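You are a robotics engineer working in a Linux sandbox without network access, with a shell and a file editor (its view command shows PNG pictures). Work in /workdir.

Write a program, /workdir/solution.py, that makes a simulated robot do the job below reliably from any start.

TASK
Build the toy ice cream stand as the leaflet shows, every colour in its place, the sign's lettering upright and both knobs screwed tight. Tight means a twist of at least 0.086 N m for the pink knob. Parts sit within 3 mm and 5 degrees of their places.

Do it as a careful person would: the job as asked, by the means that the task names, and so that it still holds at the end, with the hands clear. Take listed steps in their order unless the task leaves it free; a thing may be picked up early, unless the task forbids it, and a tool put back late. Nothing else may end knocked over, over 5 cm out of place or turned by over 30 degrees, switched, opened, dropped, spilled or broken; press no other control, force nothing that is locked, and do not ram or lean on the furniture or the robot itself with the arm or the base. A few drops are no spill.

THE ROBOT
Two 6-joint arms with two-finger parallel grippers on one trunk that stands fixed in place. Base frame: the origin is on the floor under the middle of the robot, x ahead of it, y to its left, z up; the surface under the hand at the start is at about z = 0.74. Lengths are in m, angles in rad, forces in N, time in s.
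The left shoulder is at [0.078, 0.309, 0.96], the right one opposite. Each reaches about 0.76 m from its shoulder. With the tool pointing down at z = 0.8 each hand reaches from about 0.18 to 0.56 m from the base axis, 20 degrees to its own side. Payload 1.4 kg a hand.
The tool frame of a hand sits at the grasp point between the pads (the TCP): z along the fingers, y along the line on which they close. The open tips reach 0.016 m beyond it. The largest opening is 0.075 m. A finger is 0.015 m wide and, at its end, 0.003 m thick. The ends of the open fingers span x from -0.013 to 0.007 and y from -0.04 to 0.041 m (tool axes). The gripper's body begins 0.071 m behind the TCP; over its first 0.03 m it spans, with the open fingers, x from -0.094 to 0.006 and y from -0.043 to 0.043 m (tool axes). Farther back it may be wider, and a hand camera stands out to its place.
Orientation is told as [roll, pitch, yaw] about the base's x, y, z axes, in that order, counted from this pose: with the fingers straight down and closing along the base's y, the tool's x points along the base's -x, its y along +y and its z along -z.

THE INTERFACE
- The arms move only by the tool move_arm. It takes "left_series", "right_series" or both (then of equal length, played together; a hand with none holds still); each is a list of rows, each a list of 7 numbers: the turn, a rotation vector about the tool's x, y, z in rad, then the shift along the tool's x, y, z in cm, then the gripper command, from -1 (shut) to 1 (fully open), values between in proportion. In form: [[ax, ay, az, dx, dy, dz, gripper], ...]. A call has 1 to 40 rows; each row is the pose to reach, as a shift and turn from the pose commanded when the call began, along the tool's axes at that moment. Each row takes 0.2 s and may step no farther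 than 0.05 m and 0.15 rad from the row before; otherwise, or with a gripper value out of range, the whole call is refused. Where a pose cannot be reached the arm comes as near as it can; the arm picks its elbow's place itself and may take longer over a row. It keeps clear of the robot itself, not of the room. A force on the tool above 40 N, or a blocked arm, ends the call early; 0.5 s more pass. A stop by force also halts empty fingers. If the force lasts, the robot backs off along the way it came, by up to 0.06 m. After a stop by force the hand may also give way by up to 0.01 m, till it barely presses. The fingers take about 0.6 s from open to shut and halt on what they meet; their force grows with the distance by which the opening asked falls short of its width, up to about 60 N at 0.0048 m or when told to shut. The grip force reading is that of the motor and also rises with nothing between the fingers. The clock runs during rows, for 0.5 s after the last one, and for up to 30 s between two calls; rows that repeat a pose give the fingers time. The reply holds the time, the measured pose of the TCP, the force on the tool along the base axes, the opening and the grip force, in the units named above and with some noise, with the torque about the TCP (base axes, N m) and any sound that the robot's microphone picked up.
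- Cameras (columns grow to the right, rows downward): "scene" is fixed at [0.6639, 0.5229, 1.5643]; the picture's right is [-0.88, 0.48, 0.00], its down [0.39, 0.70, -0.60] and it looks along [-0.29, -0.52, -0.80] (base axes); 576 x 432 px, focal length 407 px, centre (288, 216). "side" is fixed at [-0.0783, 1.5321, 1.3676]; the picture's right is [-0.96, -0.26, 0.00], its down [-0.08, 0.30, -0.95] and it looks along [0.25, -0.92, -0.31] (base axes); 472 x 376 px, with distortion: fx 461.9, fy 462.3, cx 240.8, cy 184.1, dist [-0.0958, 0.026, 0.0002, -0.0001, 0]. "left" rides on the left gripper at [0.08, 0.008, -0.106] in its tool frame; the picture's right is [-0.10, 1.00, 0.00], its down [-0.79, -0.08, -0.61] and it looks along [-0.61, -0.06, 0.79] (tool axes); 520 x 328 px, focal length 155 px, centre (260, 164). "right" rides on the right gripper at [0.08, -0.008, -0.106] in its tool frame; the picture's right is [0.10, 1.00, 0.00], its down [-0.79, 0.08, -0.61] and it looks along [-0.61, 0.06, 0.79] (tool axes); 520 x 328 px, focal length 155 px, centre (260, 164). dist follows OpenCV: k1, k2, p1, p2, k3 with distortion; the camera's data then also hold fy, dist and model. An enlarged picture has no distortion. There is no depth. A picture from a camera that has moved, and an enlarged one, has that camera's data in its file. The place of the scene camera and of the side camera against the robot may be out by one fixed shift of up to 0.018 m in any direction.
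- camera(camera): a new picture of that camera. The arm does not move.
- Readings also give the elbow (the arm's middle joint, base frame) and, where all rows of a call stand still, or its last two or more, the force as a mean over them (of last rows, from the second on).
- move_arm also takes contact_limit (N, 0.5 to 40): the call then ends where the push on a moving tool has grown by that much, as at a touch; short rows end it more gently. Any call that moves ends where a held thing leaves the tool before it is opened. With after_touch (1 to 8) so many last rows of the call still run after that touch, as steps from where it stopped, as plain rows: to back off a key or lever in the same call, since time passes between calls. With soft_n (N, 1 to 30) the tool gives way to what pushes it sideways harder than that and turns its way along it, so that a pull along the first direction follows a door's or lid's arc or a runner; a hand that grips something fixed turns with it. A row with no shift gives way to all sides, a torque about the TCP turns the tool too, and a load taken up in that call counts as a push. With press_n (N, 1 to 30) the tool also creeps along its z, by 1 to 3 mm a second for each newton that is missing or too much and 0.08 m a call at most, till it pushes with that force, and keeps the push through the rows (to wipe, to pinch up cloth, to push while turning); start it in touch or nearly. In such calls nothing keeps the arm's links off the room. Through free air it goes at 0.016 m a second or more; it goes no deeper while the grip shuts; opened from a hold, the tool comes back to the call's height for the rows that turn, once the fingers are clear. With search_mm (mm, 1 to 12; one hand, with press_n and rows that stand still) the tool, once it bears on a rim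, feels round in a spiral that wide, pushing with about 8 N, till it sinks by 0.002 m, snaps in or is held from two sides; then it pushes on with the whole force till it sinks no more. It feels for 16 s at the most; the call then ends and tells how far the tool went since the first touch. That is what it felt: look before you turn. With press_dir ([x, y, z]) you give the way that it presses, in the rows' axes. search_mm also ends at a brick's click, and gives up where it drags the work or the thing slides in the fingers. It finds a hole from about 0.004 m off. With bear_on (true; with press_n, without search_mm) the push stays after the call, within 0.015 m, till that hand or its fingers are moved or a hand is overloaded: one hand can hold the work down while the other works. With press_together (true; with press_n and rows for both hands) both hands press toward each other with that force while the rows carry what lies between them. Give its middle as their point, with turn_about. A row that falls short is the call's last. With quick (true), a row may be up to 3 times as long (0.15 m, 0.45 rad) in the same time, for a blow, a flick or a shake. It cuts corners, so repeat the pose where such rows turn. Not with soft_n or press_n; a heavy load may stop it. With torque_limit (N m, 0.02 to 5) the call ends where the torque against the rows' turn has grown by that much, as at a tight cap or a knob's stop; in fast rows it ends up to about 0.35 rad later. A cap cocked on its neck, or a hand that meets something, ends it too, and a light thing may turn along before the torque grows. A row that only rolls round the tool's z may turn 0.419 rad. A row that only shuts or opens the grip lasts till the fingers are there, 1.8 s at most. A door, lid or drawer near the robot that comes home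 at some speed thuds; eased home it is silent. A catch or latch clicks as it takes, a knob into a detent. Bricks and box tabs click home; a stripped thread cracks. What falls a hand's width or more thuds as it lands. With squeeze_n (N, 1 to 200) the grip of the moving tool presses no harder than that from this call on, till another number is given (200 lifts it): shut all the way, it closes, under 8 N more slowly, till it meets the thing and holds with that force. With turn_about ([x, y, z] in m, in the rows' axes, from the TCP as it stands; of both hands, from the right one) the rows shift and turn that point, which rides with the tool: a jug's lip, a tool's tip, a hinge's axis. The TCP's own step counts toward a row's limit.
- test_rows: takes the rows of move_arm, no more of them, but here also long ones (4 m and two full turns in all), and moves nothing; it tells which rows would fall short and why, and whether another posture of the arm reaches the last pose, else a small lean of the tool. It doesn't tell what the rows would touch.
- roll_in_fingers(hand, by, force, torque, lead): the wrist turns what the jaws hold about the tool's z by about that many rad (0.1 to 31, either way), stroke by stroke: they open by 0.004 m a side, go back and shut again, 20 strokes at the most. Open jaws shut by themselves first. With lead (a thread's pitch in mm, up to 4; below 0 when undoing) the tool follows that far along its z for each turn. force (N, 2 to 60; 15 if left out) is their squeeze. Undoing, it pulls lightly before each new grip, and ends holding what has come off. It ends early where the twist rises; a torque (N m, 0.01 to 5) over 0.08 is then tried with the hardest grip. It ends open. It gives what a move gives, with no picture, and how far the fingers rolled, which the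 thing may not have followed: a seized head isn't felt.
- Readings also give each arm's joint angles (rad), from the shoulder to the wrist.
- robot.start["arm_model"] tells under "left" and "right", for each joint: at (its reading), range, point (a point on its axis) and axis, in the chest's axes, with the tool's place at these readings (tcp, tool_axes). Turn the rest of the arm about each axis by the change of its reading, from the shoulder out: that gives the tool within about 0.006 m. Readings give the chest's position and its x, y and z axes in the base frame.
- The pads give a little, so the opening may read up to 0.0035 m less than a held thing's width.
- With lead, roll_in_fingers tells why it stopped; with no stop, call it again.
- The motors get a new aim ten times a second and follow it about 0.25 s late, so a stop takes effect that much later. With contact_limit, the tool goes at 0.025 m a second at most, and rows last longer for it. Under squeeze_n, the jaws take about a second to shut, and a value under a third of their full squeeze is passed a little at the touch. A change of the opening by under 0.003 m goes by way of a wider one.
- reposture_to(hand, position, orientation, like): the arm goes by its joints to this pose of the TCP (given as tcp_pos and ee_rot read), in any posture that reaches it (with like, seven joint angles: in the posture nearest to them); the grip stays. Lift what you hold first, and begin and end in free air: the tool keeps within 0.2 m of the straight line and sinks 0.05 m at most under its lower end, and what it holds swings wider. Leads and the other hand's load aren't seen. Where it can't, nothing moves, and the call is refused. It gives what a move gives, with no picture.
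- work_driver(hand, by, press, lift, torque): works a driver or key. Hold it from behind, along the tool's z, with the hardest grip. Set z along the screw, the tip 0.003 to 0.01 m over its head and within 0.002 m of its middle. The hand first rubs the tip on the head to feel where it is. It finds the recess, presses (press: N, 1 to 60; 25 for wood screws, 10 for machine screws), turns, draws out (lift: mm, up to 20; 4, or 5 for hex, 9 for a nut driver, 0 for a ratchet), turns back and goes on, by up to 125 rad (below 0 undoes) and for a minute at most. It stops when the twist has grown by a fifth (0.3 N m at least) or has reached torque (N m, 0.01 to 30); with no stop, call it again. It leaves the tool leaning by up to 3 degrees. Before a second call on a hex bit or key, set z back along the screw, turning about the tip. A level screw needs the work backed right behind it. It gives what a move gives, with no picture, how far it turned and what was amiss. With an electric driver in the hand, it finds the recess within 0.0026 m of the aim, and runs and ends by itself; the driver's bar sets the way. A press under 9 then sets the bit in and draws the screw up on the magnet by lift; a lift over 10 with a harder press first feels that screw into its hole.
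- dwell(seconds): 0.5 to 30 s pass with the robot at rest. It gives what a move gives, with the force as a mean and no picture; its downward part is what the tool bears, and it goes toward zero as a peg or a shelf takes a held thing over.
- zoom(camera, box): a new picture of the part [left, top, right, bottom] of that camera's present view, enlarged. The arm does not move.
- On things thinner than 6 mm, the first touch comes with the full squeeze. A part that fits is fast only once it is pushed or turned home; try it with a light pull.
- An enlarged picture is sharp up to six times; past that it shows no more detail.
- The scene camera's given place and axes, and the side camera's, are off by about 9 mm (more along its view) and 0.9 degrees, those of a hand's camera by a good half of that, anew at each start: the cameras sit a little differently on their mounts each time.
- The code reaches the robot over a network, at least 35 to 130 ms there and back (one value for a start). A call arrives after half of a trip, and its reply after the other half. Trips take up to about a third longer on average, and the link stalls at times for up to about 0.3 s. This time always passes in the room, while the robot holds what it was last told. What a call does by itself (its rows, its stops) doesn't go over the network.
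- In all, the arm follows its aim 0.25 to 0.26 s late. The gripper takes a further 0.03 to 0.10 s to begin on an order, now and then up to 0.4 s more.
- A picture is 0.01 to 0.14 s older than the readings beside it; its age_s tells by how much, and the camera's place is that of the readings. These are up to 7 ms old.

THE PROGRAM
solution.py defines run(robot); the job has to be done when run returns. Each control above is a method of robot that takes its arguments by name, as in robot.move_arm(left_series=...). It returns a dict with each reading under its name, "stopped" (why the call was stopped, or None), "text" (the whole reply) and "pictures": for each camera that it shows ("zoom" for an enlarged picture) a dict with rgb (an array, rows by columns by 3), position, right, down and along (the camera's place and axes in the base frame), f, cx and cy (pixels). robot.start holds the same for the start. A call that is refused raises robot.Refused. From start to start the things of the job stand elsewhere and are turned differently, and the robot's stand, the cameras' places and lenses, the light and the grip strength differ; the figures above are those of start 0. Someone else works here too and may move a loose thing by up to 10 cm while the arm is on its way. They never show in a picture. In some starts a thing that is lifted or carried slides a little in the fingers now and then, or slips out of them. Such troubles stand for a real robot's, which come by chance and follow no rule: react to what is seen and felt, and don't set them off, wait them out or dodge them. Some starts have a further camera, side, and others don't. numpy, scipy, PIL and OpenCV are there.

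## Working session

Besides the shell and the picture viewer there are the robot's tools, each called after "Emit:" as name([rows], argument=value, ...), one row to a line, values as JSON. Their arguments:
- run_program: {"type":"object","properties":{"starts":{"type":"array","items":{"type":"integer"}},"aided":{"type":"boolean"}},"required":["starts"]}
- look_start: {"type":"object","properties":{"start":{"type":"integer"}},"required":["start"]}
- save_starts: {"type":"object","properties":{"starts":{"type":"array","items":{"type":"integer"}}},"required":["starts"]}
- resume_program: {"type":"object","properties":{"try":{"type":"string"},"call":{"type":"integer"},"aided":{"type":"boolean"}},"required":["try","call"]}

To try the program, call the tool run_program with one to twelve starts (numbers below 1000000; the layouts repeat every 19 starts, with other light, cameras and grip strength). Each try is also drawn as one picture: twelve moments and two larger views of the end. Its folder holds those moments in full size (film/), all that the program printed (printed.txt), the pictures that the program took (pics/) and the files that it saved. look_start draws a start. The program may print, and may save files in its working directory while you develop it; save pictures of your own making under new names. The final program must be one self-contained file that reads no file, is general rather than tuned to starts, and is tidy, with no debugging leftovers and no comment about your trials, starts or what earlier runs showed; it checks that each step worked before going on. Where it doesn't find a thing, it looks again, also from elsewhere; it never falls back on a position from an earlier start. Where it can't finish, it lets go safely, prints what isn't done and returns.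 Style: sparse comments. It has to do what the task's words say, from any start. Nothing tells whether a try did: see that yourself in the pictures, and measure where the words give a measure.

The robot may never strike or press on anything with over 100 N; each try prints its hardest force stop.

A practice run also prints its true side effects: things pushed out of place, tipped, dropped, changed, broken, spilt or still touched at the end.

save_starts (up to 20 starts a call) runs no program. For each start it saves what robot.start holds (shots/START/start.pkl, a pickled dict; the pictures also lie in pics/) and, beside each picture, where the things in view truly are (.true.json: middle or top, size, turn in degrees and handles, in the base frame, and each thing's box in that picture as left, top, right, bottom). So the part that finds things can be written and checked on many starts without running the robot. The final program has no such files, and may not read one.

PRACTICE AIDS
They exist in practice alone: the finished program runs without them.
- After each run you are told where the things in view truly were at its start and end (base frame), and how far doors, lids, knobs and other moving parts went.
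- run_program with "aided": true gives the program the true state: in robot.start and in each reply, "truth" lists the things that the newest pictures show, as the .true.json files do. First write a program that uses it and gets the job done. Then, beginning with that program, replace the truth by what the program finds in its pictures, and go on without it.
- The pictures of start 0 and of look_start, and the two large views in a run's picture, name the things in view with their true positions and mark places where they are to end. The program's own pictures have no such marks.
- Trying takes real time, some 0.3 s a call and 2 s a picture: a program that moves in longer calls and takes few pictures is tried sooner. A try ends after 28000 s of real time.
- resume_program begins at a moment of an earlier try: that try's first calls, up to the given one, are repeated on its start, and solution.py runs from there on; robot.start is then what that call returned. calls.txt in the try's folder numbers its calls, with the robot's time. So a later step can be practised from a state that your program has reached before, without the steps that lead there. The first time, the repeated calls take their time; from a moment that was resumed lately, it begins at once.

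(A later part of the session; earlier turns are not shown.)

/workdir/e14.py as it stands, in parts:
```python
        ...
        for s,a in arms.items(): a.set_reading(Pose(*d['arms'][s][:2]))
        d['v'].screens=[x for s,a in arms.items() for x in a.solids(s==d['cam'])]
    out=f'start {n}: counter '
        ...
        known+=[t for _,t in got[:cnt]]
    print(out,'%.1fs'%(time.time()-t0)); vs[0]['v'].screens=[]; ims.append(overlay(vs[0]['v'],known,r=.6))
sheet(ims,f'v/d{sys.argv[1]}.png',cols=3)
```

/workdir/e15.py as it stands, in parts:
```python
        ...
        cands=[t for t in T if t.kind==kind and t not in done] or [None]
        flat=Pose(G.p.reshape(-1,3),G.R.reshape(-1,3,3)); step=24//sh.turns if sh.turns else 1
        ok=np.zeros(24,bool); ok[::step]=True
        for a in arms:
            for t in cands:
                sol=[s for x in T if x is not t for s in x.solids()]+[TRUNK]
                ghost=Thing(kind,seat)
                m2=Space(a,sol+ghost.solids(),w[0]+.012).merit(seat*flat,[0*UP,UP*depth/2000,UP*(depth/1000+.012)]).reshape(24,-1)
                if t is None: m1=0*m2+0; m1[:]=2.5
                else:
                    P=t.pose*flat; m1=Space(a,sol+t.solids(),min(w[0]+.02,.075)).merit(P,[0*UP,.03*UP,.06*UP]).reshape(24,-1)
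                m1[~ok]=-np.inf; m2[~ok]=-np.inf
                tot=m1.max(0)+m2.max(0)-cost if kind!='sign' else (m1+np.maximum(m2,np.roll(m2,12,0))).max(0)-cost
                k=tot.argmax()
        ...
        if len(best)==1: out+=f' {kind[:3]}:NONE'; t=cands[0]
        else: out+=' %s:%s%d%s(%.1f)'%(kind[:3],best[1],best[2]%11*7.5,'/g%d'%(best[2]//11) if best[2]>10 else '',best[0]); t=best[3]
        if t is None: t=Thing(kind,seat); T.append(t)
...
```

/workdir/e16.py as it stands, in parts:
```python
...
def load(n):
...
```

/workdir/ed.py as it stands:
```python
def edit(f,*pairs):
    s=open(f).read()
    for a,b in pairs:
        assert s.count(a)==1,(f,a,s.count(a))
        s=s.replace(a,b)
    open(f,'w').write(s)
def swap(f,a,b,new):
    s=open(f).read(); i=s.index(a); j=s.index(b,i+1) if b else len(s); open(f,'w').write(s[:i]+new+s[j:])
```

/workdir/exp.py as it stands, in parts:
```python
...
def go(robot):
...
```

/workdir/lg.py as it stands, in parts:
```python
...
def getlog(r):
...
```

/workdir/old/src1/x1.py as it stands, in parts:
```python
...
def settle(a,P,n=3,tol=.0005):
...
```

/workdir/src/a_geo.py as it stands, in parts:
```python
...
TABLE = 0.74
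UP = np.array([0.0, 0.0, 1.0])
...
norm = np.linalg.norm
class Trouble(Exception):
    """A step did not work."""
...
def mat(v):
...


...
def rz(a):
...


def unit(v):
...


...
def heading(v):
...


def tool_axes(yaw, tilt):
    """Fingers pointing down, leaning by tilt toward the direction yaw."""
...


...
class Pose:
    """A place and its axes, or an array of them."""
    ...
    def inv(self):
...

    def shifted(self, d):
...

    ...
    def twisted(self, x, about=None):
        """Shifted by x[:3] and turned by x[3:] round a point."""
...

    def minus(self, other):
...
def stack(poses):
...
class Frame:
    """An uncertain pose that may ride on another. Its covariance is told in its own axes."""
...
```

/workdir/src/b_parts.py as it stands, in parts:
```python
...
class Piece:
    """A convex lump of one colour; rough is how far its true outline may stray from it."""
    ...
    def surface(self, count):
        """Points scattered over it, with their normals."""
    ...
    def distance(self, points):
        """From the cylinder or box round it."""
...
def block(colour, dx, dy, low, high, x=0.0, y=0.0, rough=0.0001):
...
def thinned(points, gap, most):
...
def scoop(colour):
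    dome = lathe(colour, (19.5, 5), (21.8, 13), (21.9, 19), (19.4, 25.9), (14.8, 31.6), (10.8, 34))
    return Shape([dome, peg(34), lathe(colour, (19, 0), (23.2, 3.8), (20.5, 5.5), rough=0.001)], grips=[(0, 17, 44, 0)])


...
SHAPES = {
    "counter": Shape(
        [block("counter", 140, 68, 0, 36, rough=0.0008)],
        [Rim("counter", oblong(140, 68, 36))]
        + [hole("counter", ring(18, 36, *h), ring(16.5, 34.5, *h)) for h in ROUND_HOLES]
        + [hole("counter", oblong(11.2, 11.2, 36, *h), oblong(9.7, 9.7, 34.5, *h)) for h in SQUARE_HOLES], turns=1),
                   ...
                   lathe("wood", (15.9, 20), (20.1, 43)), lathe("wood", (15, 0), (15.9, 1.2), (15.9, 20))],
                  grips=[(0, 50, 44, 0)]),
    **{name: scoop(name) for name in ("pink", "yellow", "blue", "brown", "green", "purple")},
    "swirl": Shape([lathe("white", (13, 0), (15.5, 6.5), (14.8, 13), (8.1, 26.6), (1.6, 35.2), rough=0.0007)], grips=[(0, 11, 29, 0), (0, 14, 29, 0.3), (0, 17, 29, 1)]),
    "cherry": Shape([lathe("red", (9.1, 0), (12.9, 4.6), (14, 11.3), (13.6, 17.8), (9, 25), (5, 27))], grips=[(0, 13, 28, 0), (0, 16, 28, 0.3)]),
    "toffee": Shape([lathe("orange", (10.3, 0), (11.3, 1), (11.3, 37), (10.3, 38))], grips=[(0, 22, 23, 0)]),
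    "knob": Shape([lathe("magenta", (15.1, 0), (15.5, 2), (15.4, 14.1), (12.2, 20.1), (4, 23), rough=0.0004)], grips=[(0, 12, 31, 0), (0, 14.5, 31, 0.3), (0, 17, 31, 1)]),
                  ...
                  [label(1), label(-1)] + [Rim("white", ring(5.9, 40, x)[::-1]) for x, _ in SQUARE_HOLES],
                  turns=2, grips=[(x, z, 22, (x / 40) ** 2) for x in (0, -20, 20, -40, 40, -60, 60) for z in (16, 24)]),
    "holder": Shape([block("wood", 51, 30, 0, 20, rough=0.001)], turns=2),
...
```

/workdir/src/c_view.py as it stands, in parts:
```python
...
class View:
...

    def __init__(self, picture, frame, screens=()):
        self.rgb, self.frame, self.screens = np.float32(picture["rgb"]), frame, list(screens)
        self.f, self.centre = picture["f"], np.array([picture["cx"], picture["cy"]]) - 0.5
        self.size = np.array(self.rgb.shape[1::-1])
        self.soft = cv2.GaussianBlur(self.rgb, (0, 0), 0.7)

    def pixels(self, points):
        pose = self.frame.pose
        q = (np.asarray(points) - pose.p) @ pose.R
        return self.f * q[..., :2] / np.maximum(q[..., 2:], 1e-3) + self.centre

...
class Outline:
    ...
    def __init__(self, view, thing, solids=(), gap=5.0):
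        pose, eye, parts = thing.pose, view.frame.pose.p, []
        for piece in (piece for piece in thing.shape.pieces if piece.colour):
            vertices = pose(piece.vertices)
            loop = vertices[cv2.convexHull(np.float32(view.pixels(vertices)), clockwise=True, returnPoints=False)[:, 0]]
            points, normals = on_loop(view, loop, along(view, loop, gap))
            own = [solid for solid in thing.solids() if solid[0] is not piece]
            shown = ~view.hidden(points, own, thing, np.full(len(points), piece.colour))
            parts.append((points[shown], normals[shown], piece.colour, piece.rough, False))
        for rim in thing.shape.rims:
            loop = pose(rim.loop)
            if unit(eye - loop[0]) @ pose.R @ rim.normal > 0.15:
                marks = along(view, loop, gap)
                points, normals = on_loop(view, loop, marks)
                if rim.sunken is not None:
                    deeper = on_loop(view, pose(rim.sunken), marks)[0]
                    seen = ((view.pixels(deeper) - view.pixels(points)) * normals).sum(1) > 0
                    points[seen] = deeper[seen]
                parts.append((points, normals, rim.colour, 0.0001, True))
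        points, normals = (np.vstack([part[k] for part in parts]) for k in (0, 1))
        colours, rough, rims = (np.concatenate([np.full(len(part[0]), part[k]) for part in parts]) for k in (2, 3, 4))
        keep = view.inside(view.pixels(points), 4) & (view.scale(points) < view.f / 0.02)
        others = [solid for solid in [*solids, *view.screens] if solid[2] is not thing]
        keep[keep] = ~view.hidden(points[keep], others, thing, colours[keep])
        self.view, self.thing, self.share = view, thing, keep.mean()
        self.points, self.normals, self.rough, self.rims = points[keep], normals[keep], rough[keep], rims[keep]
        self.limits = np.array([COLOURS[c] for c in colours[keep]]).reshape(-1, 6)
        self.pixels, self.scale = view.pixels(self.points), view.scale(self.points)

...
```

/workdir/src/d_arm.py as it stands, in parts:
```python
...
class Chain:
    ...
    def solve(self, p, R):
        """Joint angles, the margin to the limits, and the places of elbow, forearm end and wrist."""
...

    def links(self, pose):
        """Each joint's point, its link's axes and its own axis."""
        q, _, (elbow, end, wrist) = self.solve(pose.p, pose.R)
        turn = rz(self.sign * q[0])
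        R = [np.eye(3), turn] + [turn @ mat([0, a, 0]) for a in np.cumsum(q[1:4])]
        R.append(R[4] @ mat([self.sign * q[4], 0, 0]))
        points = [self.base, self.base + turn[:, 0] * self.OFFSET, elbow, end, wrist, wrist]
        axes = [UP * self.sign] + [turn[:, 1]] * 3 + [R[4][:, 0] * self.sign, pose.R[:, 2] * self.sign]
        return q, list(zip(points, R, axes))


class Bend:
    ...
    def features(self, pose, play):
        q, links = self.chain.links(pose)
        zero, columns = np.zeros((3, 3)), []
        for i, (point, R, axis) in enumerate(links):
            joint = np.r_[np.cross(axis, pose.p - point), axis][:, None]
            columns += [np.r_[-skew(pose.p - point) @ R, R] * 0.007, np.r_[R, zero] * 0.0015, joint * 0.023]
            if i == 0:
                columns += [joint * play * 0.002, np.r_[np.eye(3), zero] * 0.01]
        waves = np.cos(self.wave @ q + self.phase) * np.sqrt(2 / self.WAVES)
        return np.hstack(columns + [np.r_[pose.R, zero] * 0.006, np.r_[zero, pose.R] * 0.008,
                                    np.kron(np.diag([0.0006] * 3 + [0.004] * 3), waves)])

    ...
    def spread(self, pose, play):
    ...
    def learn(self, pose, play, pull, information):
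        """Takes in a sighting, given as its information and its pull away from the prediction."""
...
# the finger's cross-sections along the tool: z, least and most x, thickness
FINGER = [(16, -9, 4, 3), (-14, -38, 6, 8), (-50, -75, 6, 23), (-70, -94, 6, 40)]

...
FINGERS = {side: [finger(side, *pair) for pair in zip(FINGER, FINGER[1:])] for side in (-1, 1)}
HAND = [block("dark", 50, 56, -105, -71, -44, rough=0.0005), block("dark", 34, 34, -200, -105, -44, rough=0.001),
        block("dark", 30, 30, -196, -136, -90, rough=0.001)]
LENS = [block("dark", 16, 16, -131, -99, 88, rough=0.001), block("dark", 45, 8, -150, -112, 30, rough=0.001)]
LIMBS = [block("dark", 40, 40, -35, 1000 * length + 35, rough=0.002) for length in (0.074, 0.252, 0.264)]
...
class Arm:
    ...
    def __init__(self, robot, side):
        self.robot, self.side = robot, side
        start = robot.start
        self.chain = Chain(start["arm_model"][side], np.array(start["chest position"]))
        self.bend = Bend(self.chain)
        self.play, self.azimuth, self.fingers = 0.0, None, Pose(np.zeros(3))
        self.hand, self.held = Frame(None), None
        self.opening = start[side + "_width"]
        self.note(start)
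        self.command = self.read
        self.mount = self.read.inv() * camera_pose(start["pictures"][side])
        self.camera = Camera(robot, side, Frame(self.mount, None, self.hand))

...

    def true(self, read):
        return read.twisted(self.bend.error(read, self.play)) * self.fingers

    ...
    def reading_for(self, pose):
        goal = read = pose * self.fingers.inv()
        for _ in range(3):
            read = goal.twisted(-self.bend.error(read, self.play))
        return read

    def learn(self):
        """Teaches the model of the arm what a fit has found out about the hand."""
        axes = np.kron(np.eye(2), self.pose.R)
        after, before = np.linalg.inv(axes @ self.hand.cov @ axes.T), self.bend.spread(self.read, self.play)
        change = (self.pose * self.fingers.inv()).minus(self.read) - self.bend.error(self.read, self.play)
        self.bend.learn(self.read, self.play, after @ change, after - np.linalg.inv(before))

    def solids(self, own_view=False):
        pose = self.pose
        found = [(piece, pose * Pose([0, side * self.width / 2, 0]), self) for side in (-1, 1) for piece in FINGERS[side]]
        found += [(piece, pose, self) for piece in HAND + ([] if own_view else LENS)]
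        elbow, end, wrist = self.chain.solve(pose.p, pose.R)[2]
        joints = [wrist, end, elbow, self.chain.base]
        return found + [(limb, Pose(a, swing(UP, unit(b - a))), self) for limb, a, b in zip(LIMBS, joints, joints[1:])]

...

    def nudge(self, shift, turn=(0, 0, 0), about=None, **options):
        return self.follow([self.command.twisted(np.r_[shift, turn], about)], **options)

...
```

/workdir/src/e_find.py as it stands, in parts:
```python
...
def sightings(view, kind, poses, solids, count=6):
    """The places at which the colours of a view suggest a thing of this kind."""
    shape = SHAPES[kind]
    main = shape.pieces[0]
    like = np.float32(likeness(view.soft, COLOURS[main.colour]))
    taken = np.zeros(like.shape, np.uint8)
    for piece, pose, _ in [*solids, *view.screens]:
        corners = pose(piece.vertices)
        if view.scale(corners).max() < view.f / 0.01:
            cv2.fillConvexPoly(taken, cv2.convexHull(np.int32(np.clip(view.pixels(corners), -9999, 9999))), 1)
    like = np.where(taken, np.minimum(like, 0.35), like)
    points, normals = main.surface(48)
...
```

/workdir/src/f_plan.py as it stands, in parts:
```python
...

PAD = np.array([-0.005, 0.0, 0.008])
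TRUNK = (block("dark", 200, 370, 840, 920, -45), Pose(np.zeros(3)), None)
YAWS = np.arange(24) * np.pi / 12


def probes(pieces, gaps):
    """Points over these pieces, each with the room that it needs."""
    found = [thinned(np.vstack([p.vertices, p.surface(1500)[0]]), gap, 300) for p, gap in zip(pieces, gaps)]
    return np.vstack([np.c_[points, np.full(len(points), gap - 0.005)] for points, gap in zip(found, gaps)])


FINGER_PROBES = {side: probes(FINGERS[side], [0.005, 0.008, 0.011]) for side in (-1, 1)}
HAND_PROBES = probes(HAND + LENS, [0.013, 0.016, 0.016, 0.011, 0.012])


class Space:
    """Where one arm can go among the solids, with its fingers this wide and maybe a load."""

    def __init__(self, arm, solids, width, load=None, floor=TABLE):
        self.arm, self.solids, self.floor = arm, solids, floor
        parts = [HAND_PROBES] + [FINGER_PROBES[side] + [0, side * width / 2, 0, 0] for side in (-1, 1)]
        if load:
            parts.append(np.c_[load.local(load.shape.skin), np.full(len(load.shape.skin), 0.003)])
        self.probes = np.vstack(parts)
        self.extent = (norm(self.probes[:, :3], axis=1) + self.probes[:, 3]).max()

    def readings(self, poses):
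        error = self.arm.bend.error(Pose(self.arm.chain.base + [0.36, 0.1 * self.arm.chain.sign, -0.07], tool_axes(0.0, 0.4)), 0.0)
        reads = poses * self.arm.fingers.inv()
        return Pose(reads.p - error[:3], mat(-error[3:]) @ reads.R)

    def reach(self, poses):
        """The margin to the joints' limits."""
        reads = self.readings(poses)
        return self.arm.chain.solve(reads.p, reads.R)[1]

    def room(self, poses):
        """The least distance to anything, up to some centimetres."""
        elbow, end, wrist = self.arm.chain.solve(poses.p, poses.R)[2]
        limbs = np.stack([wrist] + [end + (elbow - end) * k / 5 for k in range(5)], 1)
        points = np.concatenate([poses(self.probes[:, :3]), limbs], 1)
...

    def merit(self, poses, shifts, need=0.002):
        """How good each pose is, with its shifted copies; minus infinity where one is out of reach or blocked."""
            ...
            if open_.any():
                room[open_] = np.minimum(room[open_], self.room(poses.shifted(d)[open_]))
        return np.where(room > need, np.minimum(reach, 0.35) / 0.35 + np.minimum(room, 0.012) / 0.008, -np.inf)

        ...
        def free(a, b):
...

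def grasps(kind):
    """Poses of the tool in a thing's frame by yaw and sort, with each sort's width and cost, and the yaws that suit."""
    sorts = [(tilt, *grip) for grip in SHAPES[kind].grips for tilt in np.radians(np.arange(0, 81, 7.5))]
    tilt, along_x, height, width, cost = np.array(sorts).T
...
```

```bash
cd /workdir; python3 - <<'EOF'
exec(open('ed.py').read())
edit('src/d_arm.py',
("(-70, -94, 6, 40)]","(-70, -94, 6, 28)]"),
('block("dark", 50, 56, -105, -71, -44, rough=0.0005)','block("dark", 50, 45, -105, -71, -44, rough=0.002)'),
('''LENS = [block("dark", 16, 16, -131, -99, 88, rough=0.001), block("dark", 45, 8, -150, -112, 30, rough=0.001)]''',
'''LENS = [Piece("dark", np.array([[x, y, z] for x, z in ((89, -98), (104, -117), (85, -132), (70, -113))
                                for y in (-19, 19)]) / 1000, rough=0.001),
        block("dark", 40, 8, -150, -118, 30, rough=0.001)]'''))
swap('src/f_plan.py','PAD = np','    def merit','''PAD = np.array([-0.005, 0.0, 0.008])
TRUNK = (block("dark", 200, 435, 788, 858, -34), Pose(np.zeros(3)), None)
YAWS = np.arange(48) * np.pi / 24


def probes(piece, gap, need):
    """Points over a piece, and the room that they need."""
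    return thinned(np.vstack([piece.vertices, piece.surface(1500)[0]]), gap, 300), need


FINGER_PROBES = {side: list(map(probes, FINGERS[side], (0.005, 0.007, 0.009), (0, 0.002, 0.004))) for side in (-1, 1)}
HAND_PROBES = list(map(probes, HAND + LENS, (0.012, 0.015, 0.015, 0.007, 0.01), (0.006, 0.01, 0.01, 0.004, 0.006)))


def least_room(points, need, solids, least):
    """Lowers least to the distance of each row of points from the solids."""
    centre = points.mean(1)
    radius = norm(points - centre[:, None], axis=2).max()
    low, high = centre.min(0) - radius - 0.1, centre.max(0) + radius + 0.1
    for piece, pose, _ in solids:
        middle = pose(piece.centre)
        if (middle + piece.radius > low).all() and (middle - piece.radius < high).all():
            back = pose.inv()
            near = (piece.distance(back(centre)) - radius - need < least) & (least > -0.01)
            if near.any():
                least[near] = np.minimum(least[near], piece.distance(back(points[near])).min(1) - need)


class Space:
    """Where one arm can go among the solids, with its fingers this wide and maybe a load."""

    def __init__(self, arm, solids, width, load=None, floor=TABLE):
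        self.arm, self.solids, self.floor = arm, solids, floor
        self.probes = [(points + [0, side * width / 2, 0], need) for side in (-1, 1) for points, need in FINGER_PROBES[side]]
        self.probes += HAND_PROBES + ([(load.local(load.shape.skin), 0.002)] if load else [])

    def readings(self, poses):
        """Roughly what the arm would read at these poses."""
        reads = poses * self.arm.fingers.inv()
        middle = Pose(np.median(reads.p, 0), reads.R[len(reads.p) // 2])
        middle = self.arm.chain.nearest_sample(middle)
        error = self.arm.bend.error(middle, 0.0)
        return Pose(reads.p - error[:3], mat(-error[3:]) @ reads.R)

    def reach(self, poses):
        """The margin to the joints' limits."""
        reads = self.readings(poses)
        return self.arm.chain.solve(reads.p, reads.R)[1]

    def room(self, poses, most=0.03):
        """The least distance to anything, up to the most that matters."""
        reads, least = self.readings(poses), np.full(len(poses.p), most)
        for points, need in self.probes:
            placed = poses(points)
            np.minimum(least, placed[..., 2].min(1) - need - self.floor, out=least)
            least_room(placed, need, self.solids, least)
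            least_room(reads(points), need, [TRUNK], least)
        elbow, end, wrist = self.arm.chain.solve(poses.p, poses.R)[2]
        least_room(np.stack([wrist] + [end + (elbow - end) * k / 6 for k in range(6)], 1), 0.052, self.solids, least)
        return least

''')
edit('src/f_plan.py',('''        middle = Pose(np.median(reads.p, 0), reads.R[len(reads.p) // 2])
        middle = self.arm.chain.nearest_sample(middle)
        error = self.arm.bend.error(middle, 0.0)
''','''        middle = reads.p.mean(0)
        error = self.arm.bend.error(self.arm.chain.easy(middle), 0.0)
'''),("room[open_] = np.minimum(room[open_], self.room(poses.shifted(d)[open_]))","room[open_] = np.minimum(room[open_], self.room(poses.shifted(d)[open_], 0.012))"),
("np.minimum(room, 0.012) / 0.008","room / 0.008"),("np.arange(0, 81, 7.5)","np.arange(0, 76, 5)"))
edit('src/d_arm.py',('''    def links(self, pose):''','''    def easy(self, p):
        """The pose at a place that lies farthest from the joints' limits."""
        R = tool_axes(heading(p - self.base), np.arange(0.15, 1.2, 0.1))
        return Pose(p, R[np.minimum(self.solve(p, R)[1], 0.3).argmax()])

    def links(self, pose):'''))
EOF
sed -i 's/np.zeros(24,bool)/np.zeros(48,bool)/; s/24\/\/sh.turns/48\/\/sh.turns/; s/reshape(24,-1)/reshape(48,-1)/g; s/np.roll(m2,12,0)/np.roll(m2,24,0)/; s/%11\*7.5/%16*5/; s/\/\/11) if best\[2\]>10/\/\/16) if best[2]>15/; s/+\[TRUNK\]//; s/m1=0\*m2+0; m1\[:\]=2.5/m1=np.full(m2.shape,2.5)/; s/min(w\[0\]+.02,.075)/min(w[0]+(.012 if kind=="sign" else .02),.075)/' e15.py
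export OMP_NUM_THREADS=1 OPENBLAS_NUM_THREADS=1; (python3 e15.py 0 3 5 11 12 > /tmp/a.txt 2>&1 &) ; python3 e15.py 13 14 16 17 18 > /tmp/b.txt 2>&1; sleep 12; cat /tmp/a.txt /tmp/b.txt
```

```text
0:  con:l20(4.0) con:l20(4.0) con:r20(4.0) pin:r20(3.5) yel:l20(3.5) blu:l25(3.3) bro:NONE gre:l20(3.5) pur:l20(3.5) swi:l15/g1(2.6) che:r15/g1(3.1) tof:r20(4.0) pos:r35(3.6) pos:r30(3.7) sig:NONE kno:l20(4.2) kno:r20(4.2) 54s
3:  con:r20(4.0) con:l20(4.0) con:r20(4.0) pin:r20(3.5) yel:l20(3.5) blu:r20(3.5) bro:r20(3.5) gre:l20(3.5) pur:l25(3.3) swi:l20/g1(2.5) che:r25/g1(2.8) tof:r0(3.0) pos:r30(3.1) pos:r30(3.7) sig:l40/g3(2.2) kno:l25(4.1) kno:r25(4.0) 47s
5:  con:r20(4.0) con:l20(4.0) con:l50(2.7) pin:r20(3.5) yel:r20(3.5) blu:r20(3.5) bro:r20(3.5) gre:l35(2.9) pur:l35(2.9) swi:r50/g2(0.9) che:r15/g1(3.1) tof:r35(3.6) pos:r40(3.1) pos:r30(3.7) sig:r45/g4(1.2) kno:l35(3.9) kno:r30(3.9) 43s
11:  con:r20(4.0) con:l25(3.9) con:l25(3.9) pin:r20(3.5) yel:l25(3.3) blu:r30(2.8) bro:r20(3.5) gre:r20(3.5) pur:l30(3.1) swi:r25/g1(2.3) che:r25/g1(2.8) tof:r40(3.5) pos:r30(3.2) pos:r45(3.1) sig:r30(2.7) kno:r20(4.2) kno:l35(3.8) 43s
12:  con:l20(4.0) con:l25(3.9) con:r45(3.1) pin:r20(3.5) yel:l35(2.9) blu:NONE bro:r20(3.5) gre:r20(3.5) pur:r35(2.9) swi:l20/g1(2.5) che:r15/g1(3.1) tof:r20(4.0) pos:r30(3.1) pos:r30(3.7) sig:NONE kno:l35(3.9) kno:r30(3.9) 42s
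13:  con:l20(4.0) con:l20(4.0) con:r20(4.0) pin:l40(2.7) yel:l20(3.5) blu:r20(3.5) bro:r20(3.5) gre:l20(3.4) pur:l25(3.2) swi:l15/g1(2.6) che:r15/g1(3.1) tof:l30(3.8) pos:r30(3.7) pos:l40(3.4) sig:NONE kno:r20(4.2) kno:l35(3.9) 51s
14:  con:l20(4.0) con:r20(4.0) con:l30(3.7) pin:r20(3.5) yel:l35(2.9) blu:r25(3.2) bro:r20(3.5) gre:l20(3.5) pur:r20(3.5) swi:l15/g1(2.6) che:r25/g1(2.8) tof:r20(4.0) pos:r50(2.7) pos:r30(3.7) sig:r35/g4(2.3) kno:l40(3.6) kno:r25(4.1) 42s
16:  con:l20(4.0) con:r20(4.0) con:l40(3.2) pin:r20(3.5) yel:l20(3.5) blu:r20(3.5) bro:r20(3.4) gre:l20(3.5) pur:l20(3.5) swi:l25/g1(2.3) che:l50/g1(0.7) tof:r20(4.0) pos:r55(2.3) pos:r50(2.4) sig:r50/g4(1.4) kno:l30(4.0) kno:r30(4.0) 49s
17:  con:l20(4.0) con:r25(3.9) con:l25(3.9) pin:r20(3.5) yel:l20(3.5) blu:r20(3.5) bro:r20(3.5) gre:r35(2.3) pur:l20(3.3) swi:l15/g1(2.6) che:r15/g1(3.1) tof:r20(4.0) pos:r30(3.0) pos:r30(3.7) sig:NONE kno:r25(4.1) kno:r20(4.2) 51s
18:  con:l20(4.0) con:r20(4.0) con:r20(4.0) pin:NONE yel:r20(3.5) blu:r20(3.5) bro:r20(3.5) gre:l20(3.5) pur:l25(3.3) swi:l15/g1(2.6) che:r15/g1(3.1) tof:r20(4.0) pos:r30(3.3) pos:r30(3.7) sig:r35(2.6) kno:l20(4.2) kno:r25(4.1) 49s
```

```bash
cd /workdir; cat > e19.py <<'EOF'
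exec(open('e16.py').read().split("if __name__")[0])
rng=np.random.default_rng(0)
for n,kind,gone in[(12,'blue',('cone','pink','yellow')),(0,'brown',('cone','pink','yellow','blue')),(18,'pink',('cone',)),(13,'pink',('cone',)),(5,'swirl',('cone','green')),(16,'cherry',('cone','swirl'))]:
    T,C,arms=load(n); t=[t for t in T if t.kind==kind][0]; sol=[s for x in T if x.kind not in gone for s in x.solids()]; N=60000
    h0=SHAPES[kind].grips[0,1]; w=SHAPES[kind].grips[0,2]
    yaw,tilt,lean,h=rng.uniform(-2.2,2.2,N),rng.uniform(-.5,1.1,N),rng.choice([-.3,-.15,0,.15,.3],N),h0+rng.choice([0,.003,.006],N)
    R=tool_axes(yaw,tilt)@mat(np.outer(lean,[1,0,0])); P=Pose(t.pose.p+np.outer(h,UP)-R@PAD,R)
    for a in arms:
        S=Space(a,sol,w+.016); m=S.merit(P,[0*UP,.04*UP]); ok=np.isfinite(m)
        for nm,sel in(('nolean',lean==0),('lean',lean!=0)):
            if (ok&sel).any():
                k=np.where(sel,m,-np.inf).argmax(); print(n,kind,a.side,nm,(ok&sel).sum(),'best %.2f yaw %.0f tilt %.0f lean %.0f h %.0f'%(m[k],*np.degrees([yaw[k],tilt[k],lean[k]]),h[k]*1000),'reach %.2f room %.1f'%(S.reach(P[[k]])[0],1000*S.room(P[[k]])[0]),'tilts',np.degrees([tilt[ok&sel].min(),tilt[ok&sel].max()]).round())
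EOF
python3 e19.py
```

```text
12 blue right nolean 3 best 0.57 yaw 49 tilt 52 lean 0 h 17 reach 0.13 room 2.3 tilts [52. 54.]
12 blue right lean 11 best 0.92 yaw 36 tilt 54 lean -9 h 23 reach 0.25 room 2.2 tilts [49. 54.]
0 brown left lean 1 best 0.43 yaw -90 tilt 54 lean 9 h 23 reach 0.06 room 2.2 tilts [54. 54.]
0 brown right nolean 1801 best 2.03 yaw -41 tilt -6 lean 0 h 23 reach 0.58 room 8.3 tilts [-29.   3.]
0 brown right lean 7732 best 1.85 yaw 41 tilt -2 lean -9 h 23 reach 0.54 room 6.8 tilts [-29.  52.]
18 pink right nolean 1290 best 2.03 yaw 1 tilt -6 lean 0 h 23 reach 0.48 room 8.3 tilts [-29.   3.]
18 pink right lean 4305 best 1.85 yaw -6 tilt -2 lean 9 h 23 reach 0.43 room 6.8 tilts [-29.  35.]
13 pink left nolean 398 best 2.01 yaw -104 tilt 51 lean 0 h 23 reach 0.68 room 8.1 tilts [-26.  55.]
13 pink left lean 1551 best 1.83 yaw 31 tilt -11 lean 9 h 23 reach 0.35 room 6.6 tilts [-29.  54.]
13 pink right nolean 2804 best 2.03 yaw -55 tilt -6 lean 0 h 23 reach 0.45 room 8.3 tilts [-29.  53.]
13 pink right lean 8866 best 1.85 yaw -37 tilt -2 lean 9 h 23 reach 0.59 room 6.8 tilts [-29.  54.]
5 swirl right nolean 30 best 1.62 yaw 53 tilt 51 lean 0 h 17 reach 0.39 room 5.0 tilts [38. 53.]
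5 swirl right lean 50 best 1.37 yaw 68 tilt 51 lean 9 h 17 reach 0.38 room 2.9 tilts [37. 52.]
16 cherry left nolean 9 best 1.49 yaw -52 tilt 51 lean 0 h 19 reach 0.23 room 7.0 tilts [49. 53.]
16 cherry left lean 42 best 1.52 yaw -59 tilt 52 lean -9 h 19 reach 0.36 room 4.2 tilts [42. 52.]
16 cherry right lean 4 best 0.62 yaw 54 tilt 36 lean 17 h 19 reach 0.17 room 2.3 tilts [35. 36.]
```

```bash
cd /workdir; python3 - <<'EOF'
exec(open('ed.py').read())
edit('src/c_view.py',
('''    def __init__(self, picture, frame, screens=()):
        self.rgb, self.frame, self.screens = np.float32(picture["rgb"]), frame, list(screens)
''','''    def __init__(self, picture, frame, screens=list):
        self.rgb, self.frame, self.screens = np.float32(picture["rgb"]), frame, screens
'''),
('''    def pixels(self, points):''','''    def frozen(self):
        """Keeps it true after the arms have moved on."""
        self.frame, self.screens = Frame(self.frame.pose), self.screens().copy
        return self

    def pixels(self, points):'''),
("[*solids, *view.screens] if","[*solids, *view.screens()] if"))
edit('src/e_find.py',("[*solids, *view.screens]:","[*solids, *view.screens()]:"))
edit('src/b_parts.py',
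('grips=[(0, 17, 44, 0)]','\n                 grips=[(0, 17, 44, 0), (0, 21, 43, 0.5), (0, 43, 10, 2)]'),
('grips=[(0, 50, 44, 0)]','grips=[(0, 50, 44, 0), (0, 65, 10, 2)]'),
('grips=[(0, 13, 28, 0), (0, 16, 28, 0.3)]','grips=[(0, 13, 28, 0), (0, 16, 28, 0.3), (0, 19, 28, 1)]'),
('grips=[(0, 22, 23, 0)]','grips=[(0, 22, 23, 0), (0, 30, 23, 0.5)]'),
('(x / 40) ** 2) for x in (0, -20, 20, -40, 40, -60, 60) for z in (16, 24)]','(x / 45) ** 2) for x in range(-75, 76, 15) for z in (16, 24)]'))
edit('src/b_parts.py',('rough=0.001)], \n','rough=0.001)],\n'))
edit('src/d_arm.py',
("self.play, self.azimuth, self.fingers = 0.0, None, Pose(np.zeros(3))","self.play, self.azimuth, self.fingers, self.residue = 0.0, None, Pose(np.zeros(3)), np.zeros(6)"),
("return read.twisted(self.bend.error(read, self.play)) * self.fingers","return read.twisted(self.error(read)) * self.fingers"),
("read = goal.twisted(-self.bend.error(read, self.play))","read = goal.twisted(-self.error(read))"),
('''    def true(self, read):''','''    def error(self, read):
        return self.bend.error(read, self.play) + self.residue

    def true(self, read):'''),
("np.r_[np.eye(3), zero] * 0.01]","np.r_[np.eye(3), zero] * 0.015]"))
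swap('src/d_arm.py','    def learn(self):\n        """Teaches','    def solids(self, own','''    def learn(self, lasting=True):
        """Takes in what a fit has found out about the hand, for good or for this place only."""
        axes = np.kron(np.eye(2), self.pose.R)
        after, before = np.linalg.inv(axes @ self.hand.cov @ axes.T), self.bend.spread(self.read, self.play)
        error = (self.pose * self.fingers.inv()).minus(self.read)
        if lasting:
            pull = after @ (error - self.error(self.read)) + (after - np.linalg.inv(before)) @ self.residue
            self.bend.learn(self.read, self.play, pull, after - np.linalg.inv(before))
        self.residue = error - self.bend.error(self.read, self.play)

''')
edit('src/d_arm.py',('''    def nudge(self''','''    def settle(self, goal, tolerance=0.0005, tries=4):
        """Makes up for what the soft joints leave undone."""
        for _ in range(tries):
            miss = goal.minus(self.pose)
            if norm(miss * [1, 1, 0.3, 0.03, 0.03, 0.03]) < tolerance:
                break
            if norm(miss[:3]) > 0.02:
                raise Trouble(f"the {self.side} arm falls short of its aim")
            self.nudge(miss[:3] * [1, 1, 0.7], 0.7 * miss[3:])

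    def nudge(self'''))
swap('src/f_plan.py','def grasps(kind)',None,'''class Grasps:
    """The ways to hold a kind of thing: poses of the tool in its frame, by yaw and sort."""

    def __init__(self, kind):
        self.kind, self.shape = kind, SHAPES[kind]
        sorts = [(tilt, *grip) for grip in self.shape.grips for tilt in np.radians(np.arange(-15, 76, 5))]
        tilt, x, height, self.width, cost = np.array(sorts).T
        self.cost = 1000 * cost + 1.5 * abs(tilt - 0.35) + 3 * np.maximum(tilt - 0.7, 0)
        count = 2 if kind == "sign" else self.shape.turns or 48
        self.yaws = np.arange(count) * 2 * np.pi / count
        R = rz(self.yaws)[:, None] @ tool_axes(0.0, tilt)
        self.poses = Pose(np.c_[x, 0 * x, height] - R @ PAD, R)

    def way_out(self, tools):
        """The direction in which the fingers come and go."""
        y = tools.R[..., 1]
        return -tools.R[..., 2] if self.kind == "post" else unit(UP - y * y[..., 2:])

    def rate(self, arm, solids, pose, slack, depth=0.0):
        """The merit of each grasp on the thing at a pose, where it has to rise by depth to come free."""
        merit, tools = np.full((len(self.yaws), len(self.width)), -np.inf), pose * self.poses
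        for width in set(self.width):
            chosen = np.broadcast_to(self.width == width, merit.shape)
            out = self.way_out(tools[chosen])
            shifts = [0 * UP, 0.025 * out, 0.05 * out] + [(depth + 0.012) * UP] * (depth > 0.02 or self.kind == "post")
            merit[chosen] = Space(arm, solids, min(width + slack, 0.075)).merit(tools[chosen], shifts)
        return merit
''')
edit('src/f_plan.py',("YAWS = np.arange(48) * np.pi / 24\n",""))
EOF
sed -i "s/d\['v'\].screens=\[x for s,a in arms.items() for x in a.solids(s==d\['cam'\])\]/d['v'].screens=[x for s,a in arms.items() for x in a.solids(s==d['cam'])].copy/; s/screens=\[\];/screens=list;/" e14.py; grep -n "tip" e1[0-3].py | cut -c1-260
```

```text
e12.py:25:    ts=[Thing('tip%d'%s,Pose([0,s*w/2,0]),None,F) for s in(-1,1)]
```

```bash
cd /workdir; sed -n 14,40p e12.py | cut -c1-330; python3 - <<'EOF'
exec(open('lg.py').read())
log,vs=getlog('010_start3') if 0 else (pickle.load(open('runs/010_start3/log.pkl','rb')))
for n,k,r,p in log:
    if r.get('stopped'): print(n,{a:b for a,b in k.items() if 'series' not in a},r['text'][:900]); print(r.keys()); break
for n,k,r,p in log:
    if n=='zoom': print(r.keys(), r['text'][:300], p); break
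print(set(r['stopped'][:60] for n,k,r,p in log if r.get('stopped')))
EOF
```

```text
for i in (7,8):
    v=vs[i]['v']; v.frame.cov=spread(.001,.001,.001,.003,.003,.003); show(v,[C],fit([v],[C]),'hole',k=2.5,crop=430)
for i,k in ((9,'sign'),(17,'post')):
    v=vs[i]['v']; ts=[t for t in true_things(vs[i]['truth']) if t.kind==k]
    for t in ts: t.cov=spread(.002,.002,.001,.005,.005,.02)
    show(v,ts,fit([v],ts),k,k=1.1)
for f,side in(('032','left'),('037','right')):
    import json; j=json.load(open(f'runs/009_start3/pics/{f}_zoom.json')); st=pickle.load(open('shots/3/start.pkl','rb'))
    class R: start=st
    a=Arm(R,side); F=Frame(Pose([0,0,0]),spread(.005,.005,.005,.008,.008,.008)); w=[l[2][side+'_width'] for l in log[20:27] if side+'_width' in l[2]][-1]
    v=View(dict(j,rgb=cv2.imread(f'runs/009_start3/pics/{f}_zoom.png')[:,:,::-1]),Frame(a.mount))
    ts=[Thing('tip%d'%s,Pose([0,s*w/2,0]),None,F) for s in(-1,1)]
    show(v,ts,fit([v],ts,rounds=7),'fing',k=1.1); print(w,F.local.minus(Pose([0,0,0]))*1000,np.sqrt(np.diag(F.cov))*1000)
sheet(ims,cols=4,names=names,sc=.85)
set()
```

```bash
cd /workdir; python3 - <<'EOF'
exec(open('lg.py').read())
seen=set()
for f in glob.glob('runs/0*/log.pkl'):
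    try: log=pickle.load(open(f,'rb'))[0]
    except Exception as e: continue
    for l in log:
        try: n,k,r,p=l
        except: break
        key=(n,(r.get('stopped') or '')[:25])
        if key not in seen: seen.add(key); print(f,n,[x for x in r.keys() if not x.startswith(('left','right'))],r.get('stopped'),'|',[t for t in r['text'].split('\n') if not t.startswith(('left_','right_','chest'))][:4], list(p))
EOF
```

```text
runs/011_start3/log.pkl move_arm ['stopped', 'text', 'time_s', 'chest position', 'chest axes', 'truth'] None | ['time_s: 2.8', "left joints allow a turn about the tool's z of: [1.571, -2.618]"] []
runs/011_start3/log.pkl zoom ['stopped', 'text', '1.01 times; it has an f, cx and cy of its own', 'truth'] None | ['1.01 times; it has an f, cx and cy of its own'] ['zoom']
runs/009_start3/log.pkl camera ['stopped', 'text', 'taken', 'truth'] None | ['taken'] ['scene']
runs/009_start3/log.pkl move_arm ['stopped', 'text', 'time_s', 'chest position', 'chest axes', 'stopped in row 1 (right hand)', 'truth'] stopped in row 1 (right hand): the force on the tool changed by as much as was asked; the commanded pose now lies on the row's line, as far along as the tool got | ['time_s: 88.1', "right joints allow a turn about the tool's z of: [1.396, -2.793]", "stopped in row 1 (right hand): the force on the tool changed by as much as was asked; the commanded pose now lies on the row's line, as far along as the tool got"] []
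runs/006_start3/log.pkl move_arm ['stopped', 'text', 'time_s', 'chest position', 'chest axes', 'stopped in row 3 (right hand)', 'truth'] stopped in row 3 (right hand): the force on the tool changed by as much as was asked; the commanded pose now lies on the row's line, as far along as the tool got | ['time_s: 112.0', "right joints allow a turn about the tool's z of: [2.618, -1.571]", "stopped in row 3 (right hand): the force on the tool changed by as much as was asked; the commanded pose now lies on the row's line, as far along as the tool got"] []
runs/010_start3/log.pkl dwell ['stopped', 'text', 'time_s', 'chest position', 'chest axes'] None | ['time_s: 3.0'] []
runs/012_start0/log.pkl test_rows ['stopped', 'text', 'truth'] None | ["right hand would fall short: row 12, 13, 14, 15, 16, 17, 18, 19, 20, 21, 22, 23, 24 (row 12: the arm would meet the robot's body; short by 0.007 m and 0.0 rad; no clear posture reaches the last pose from here)"] []
```

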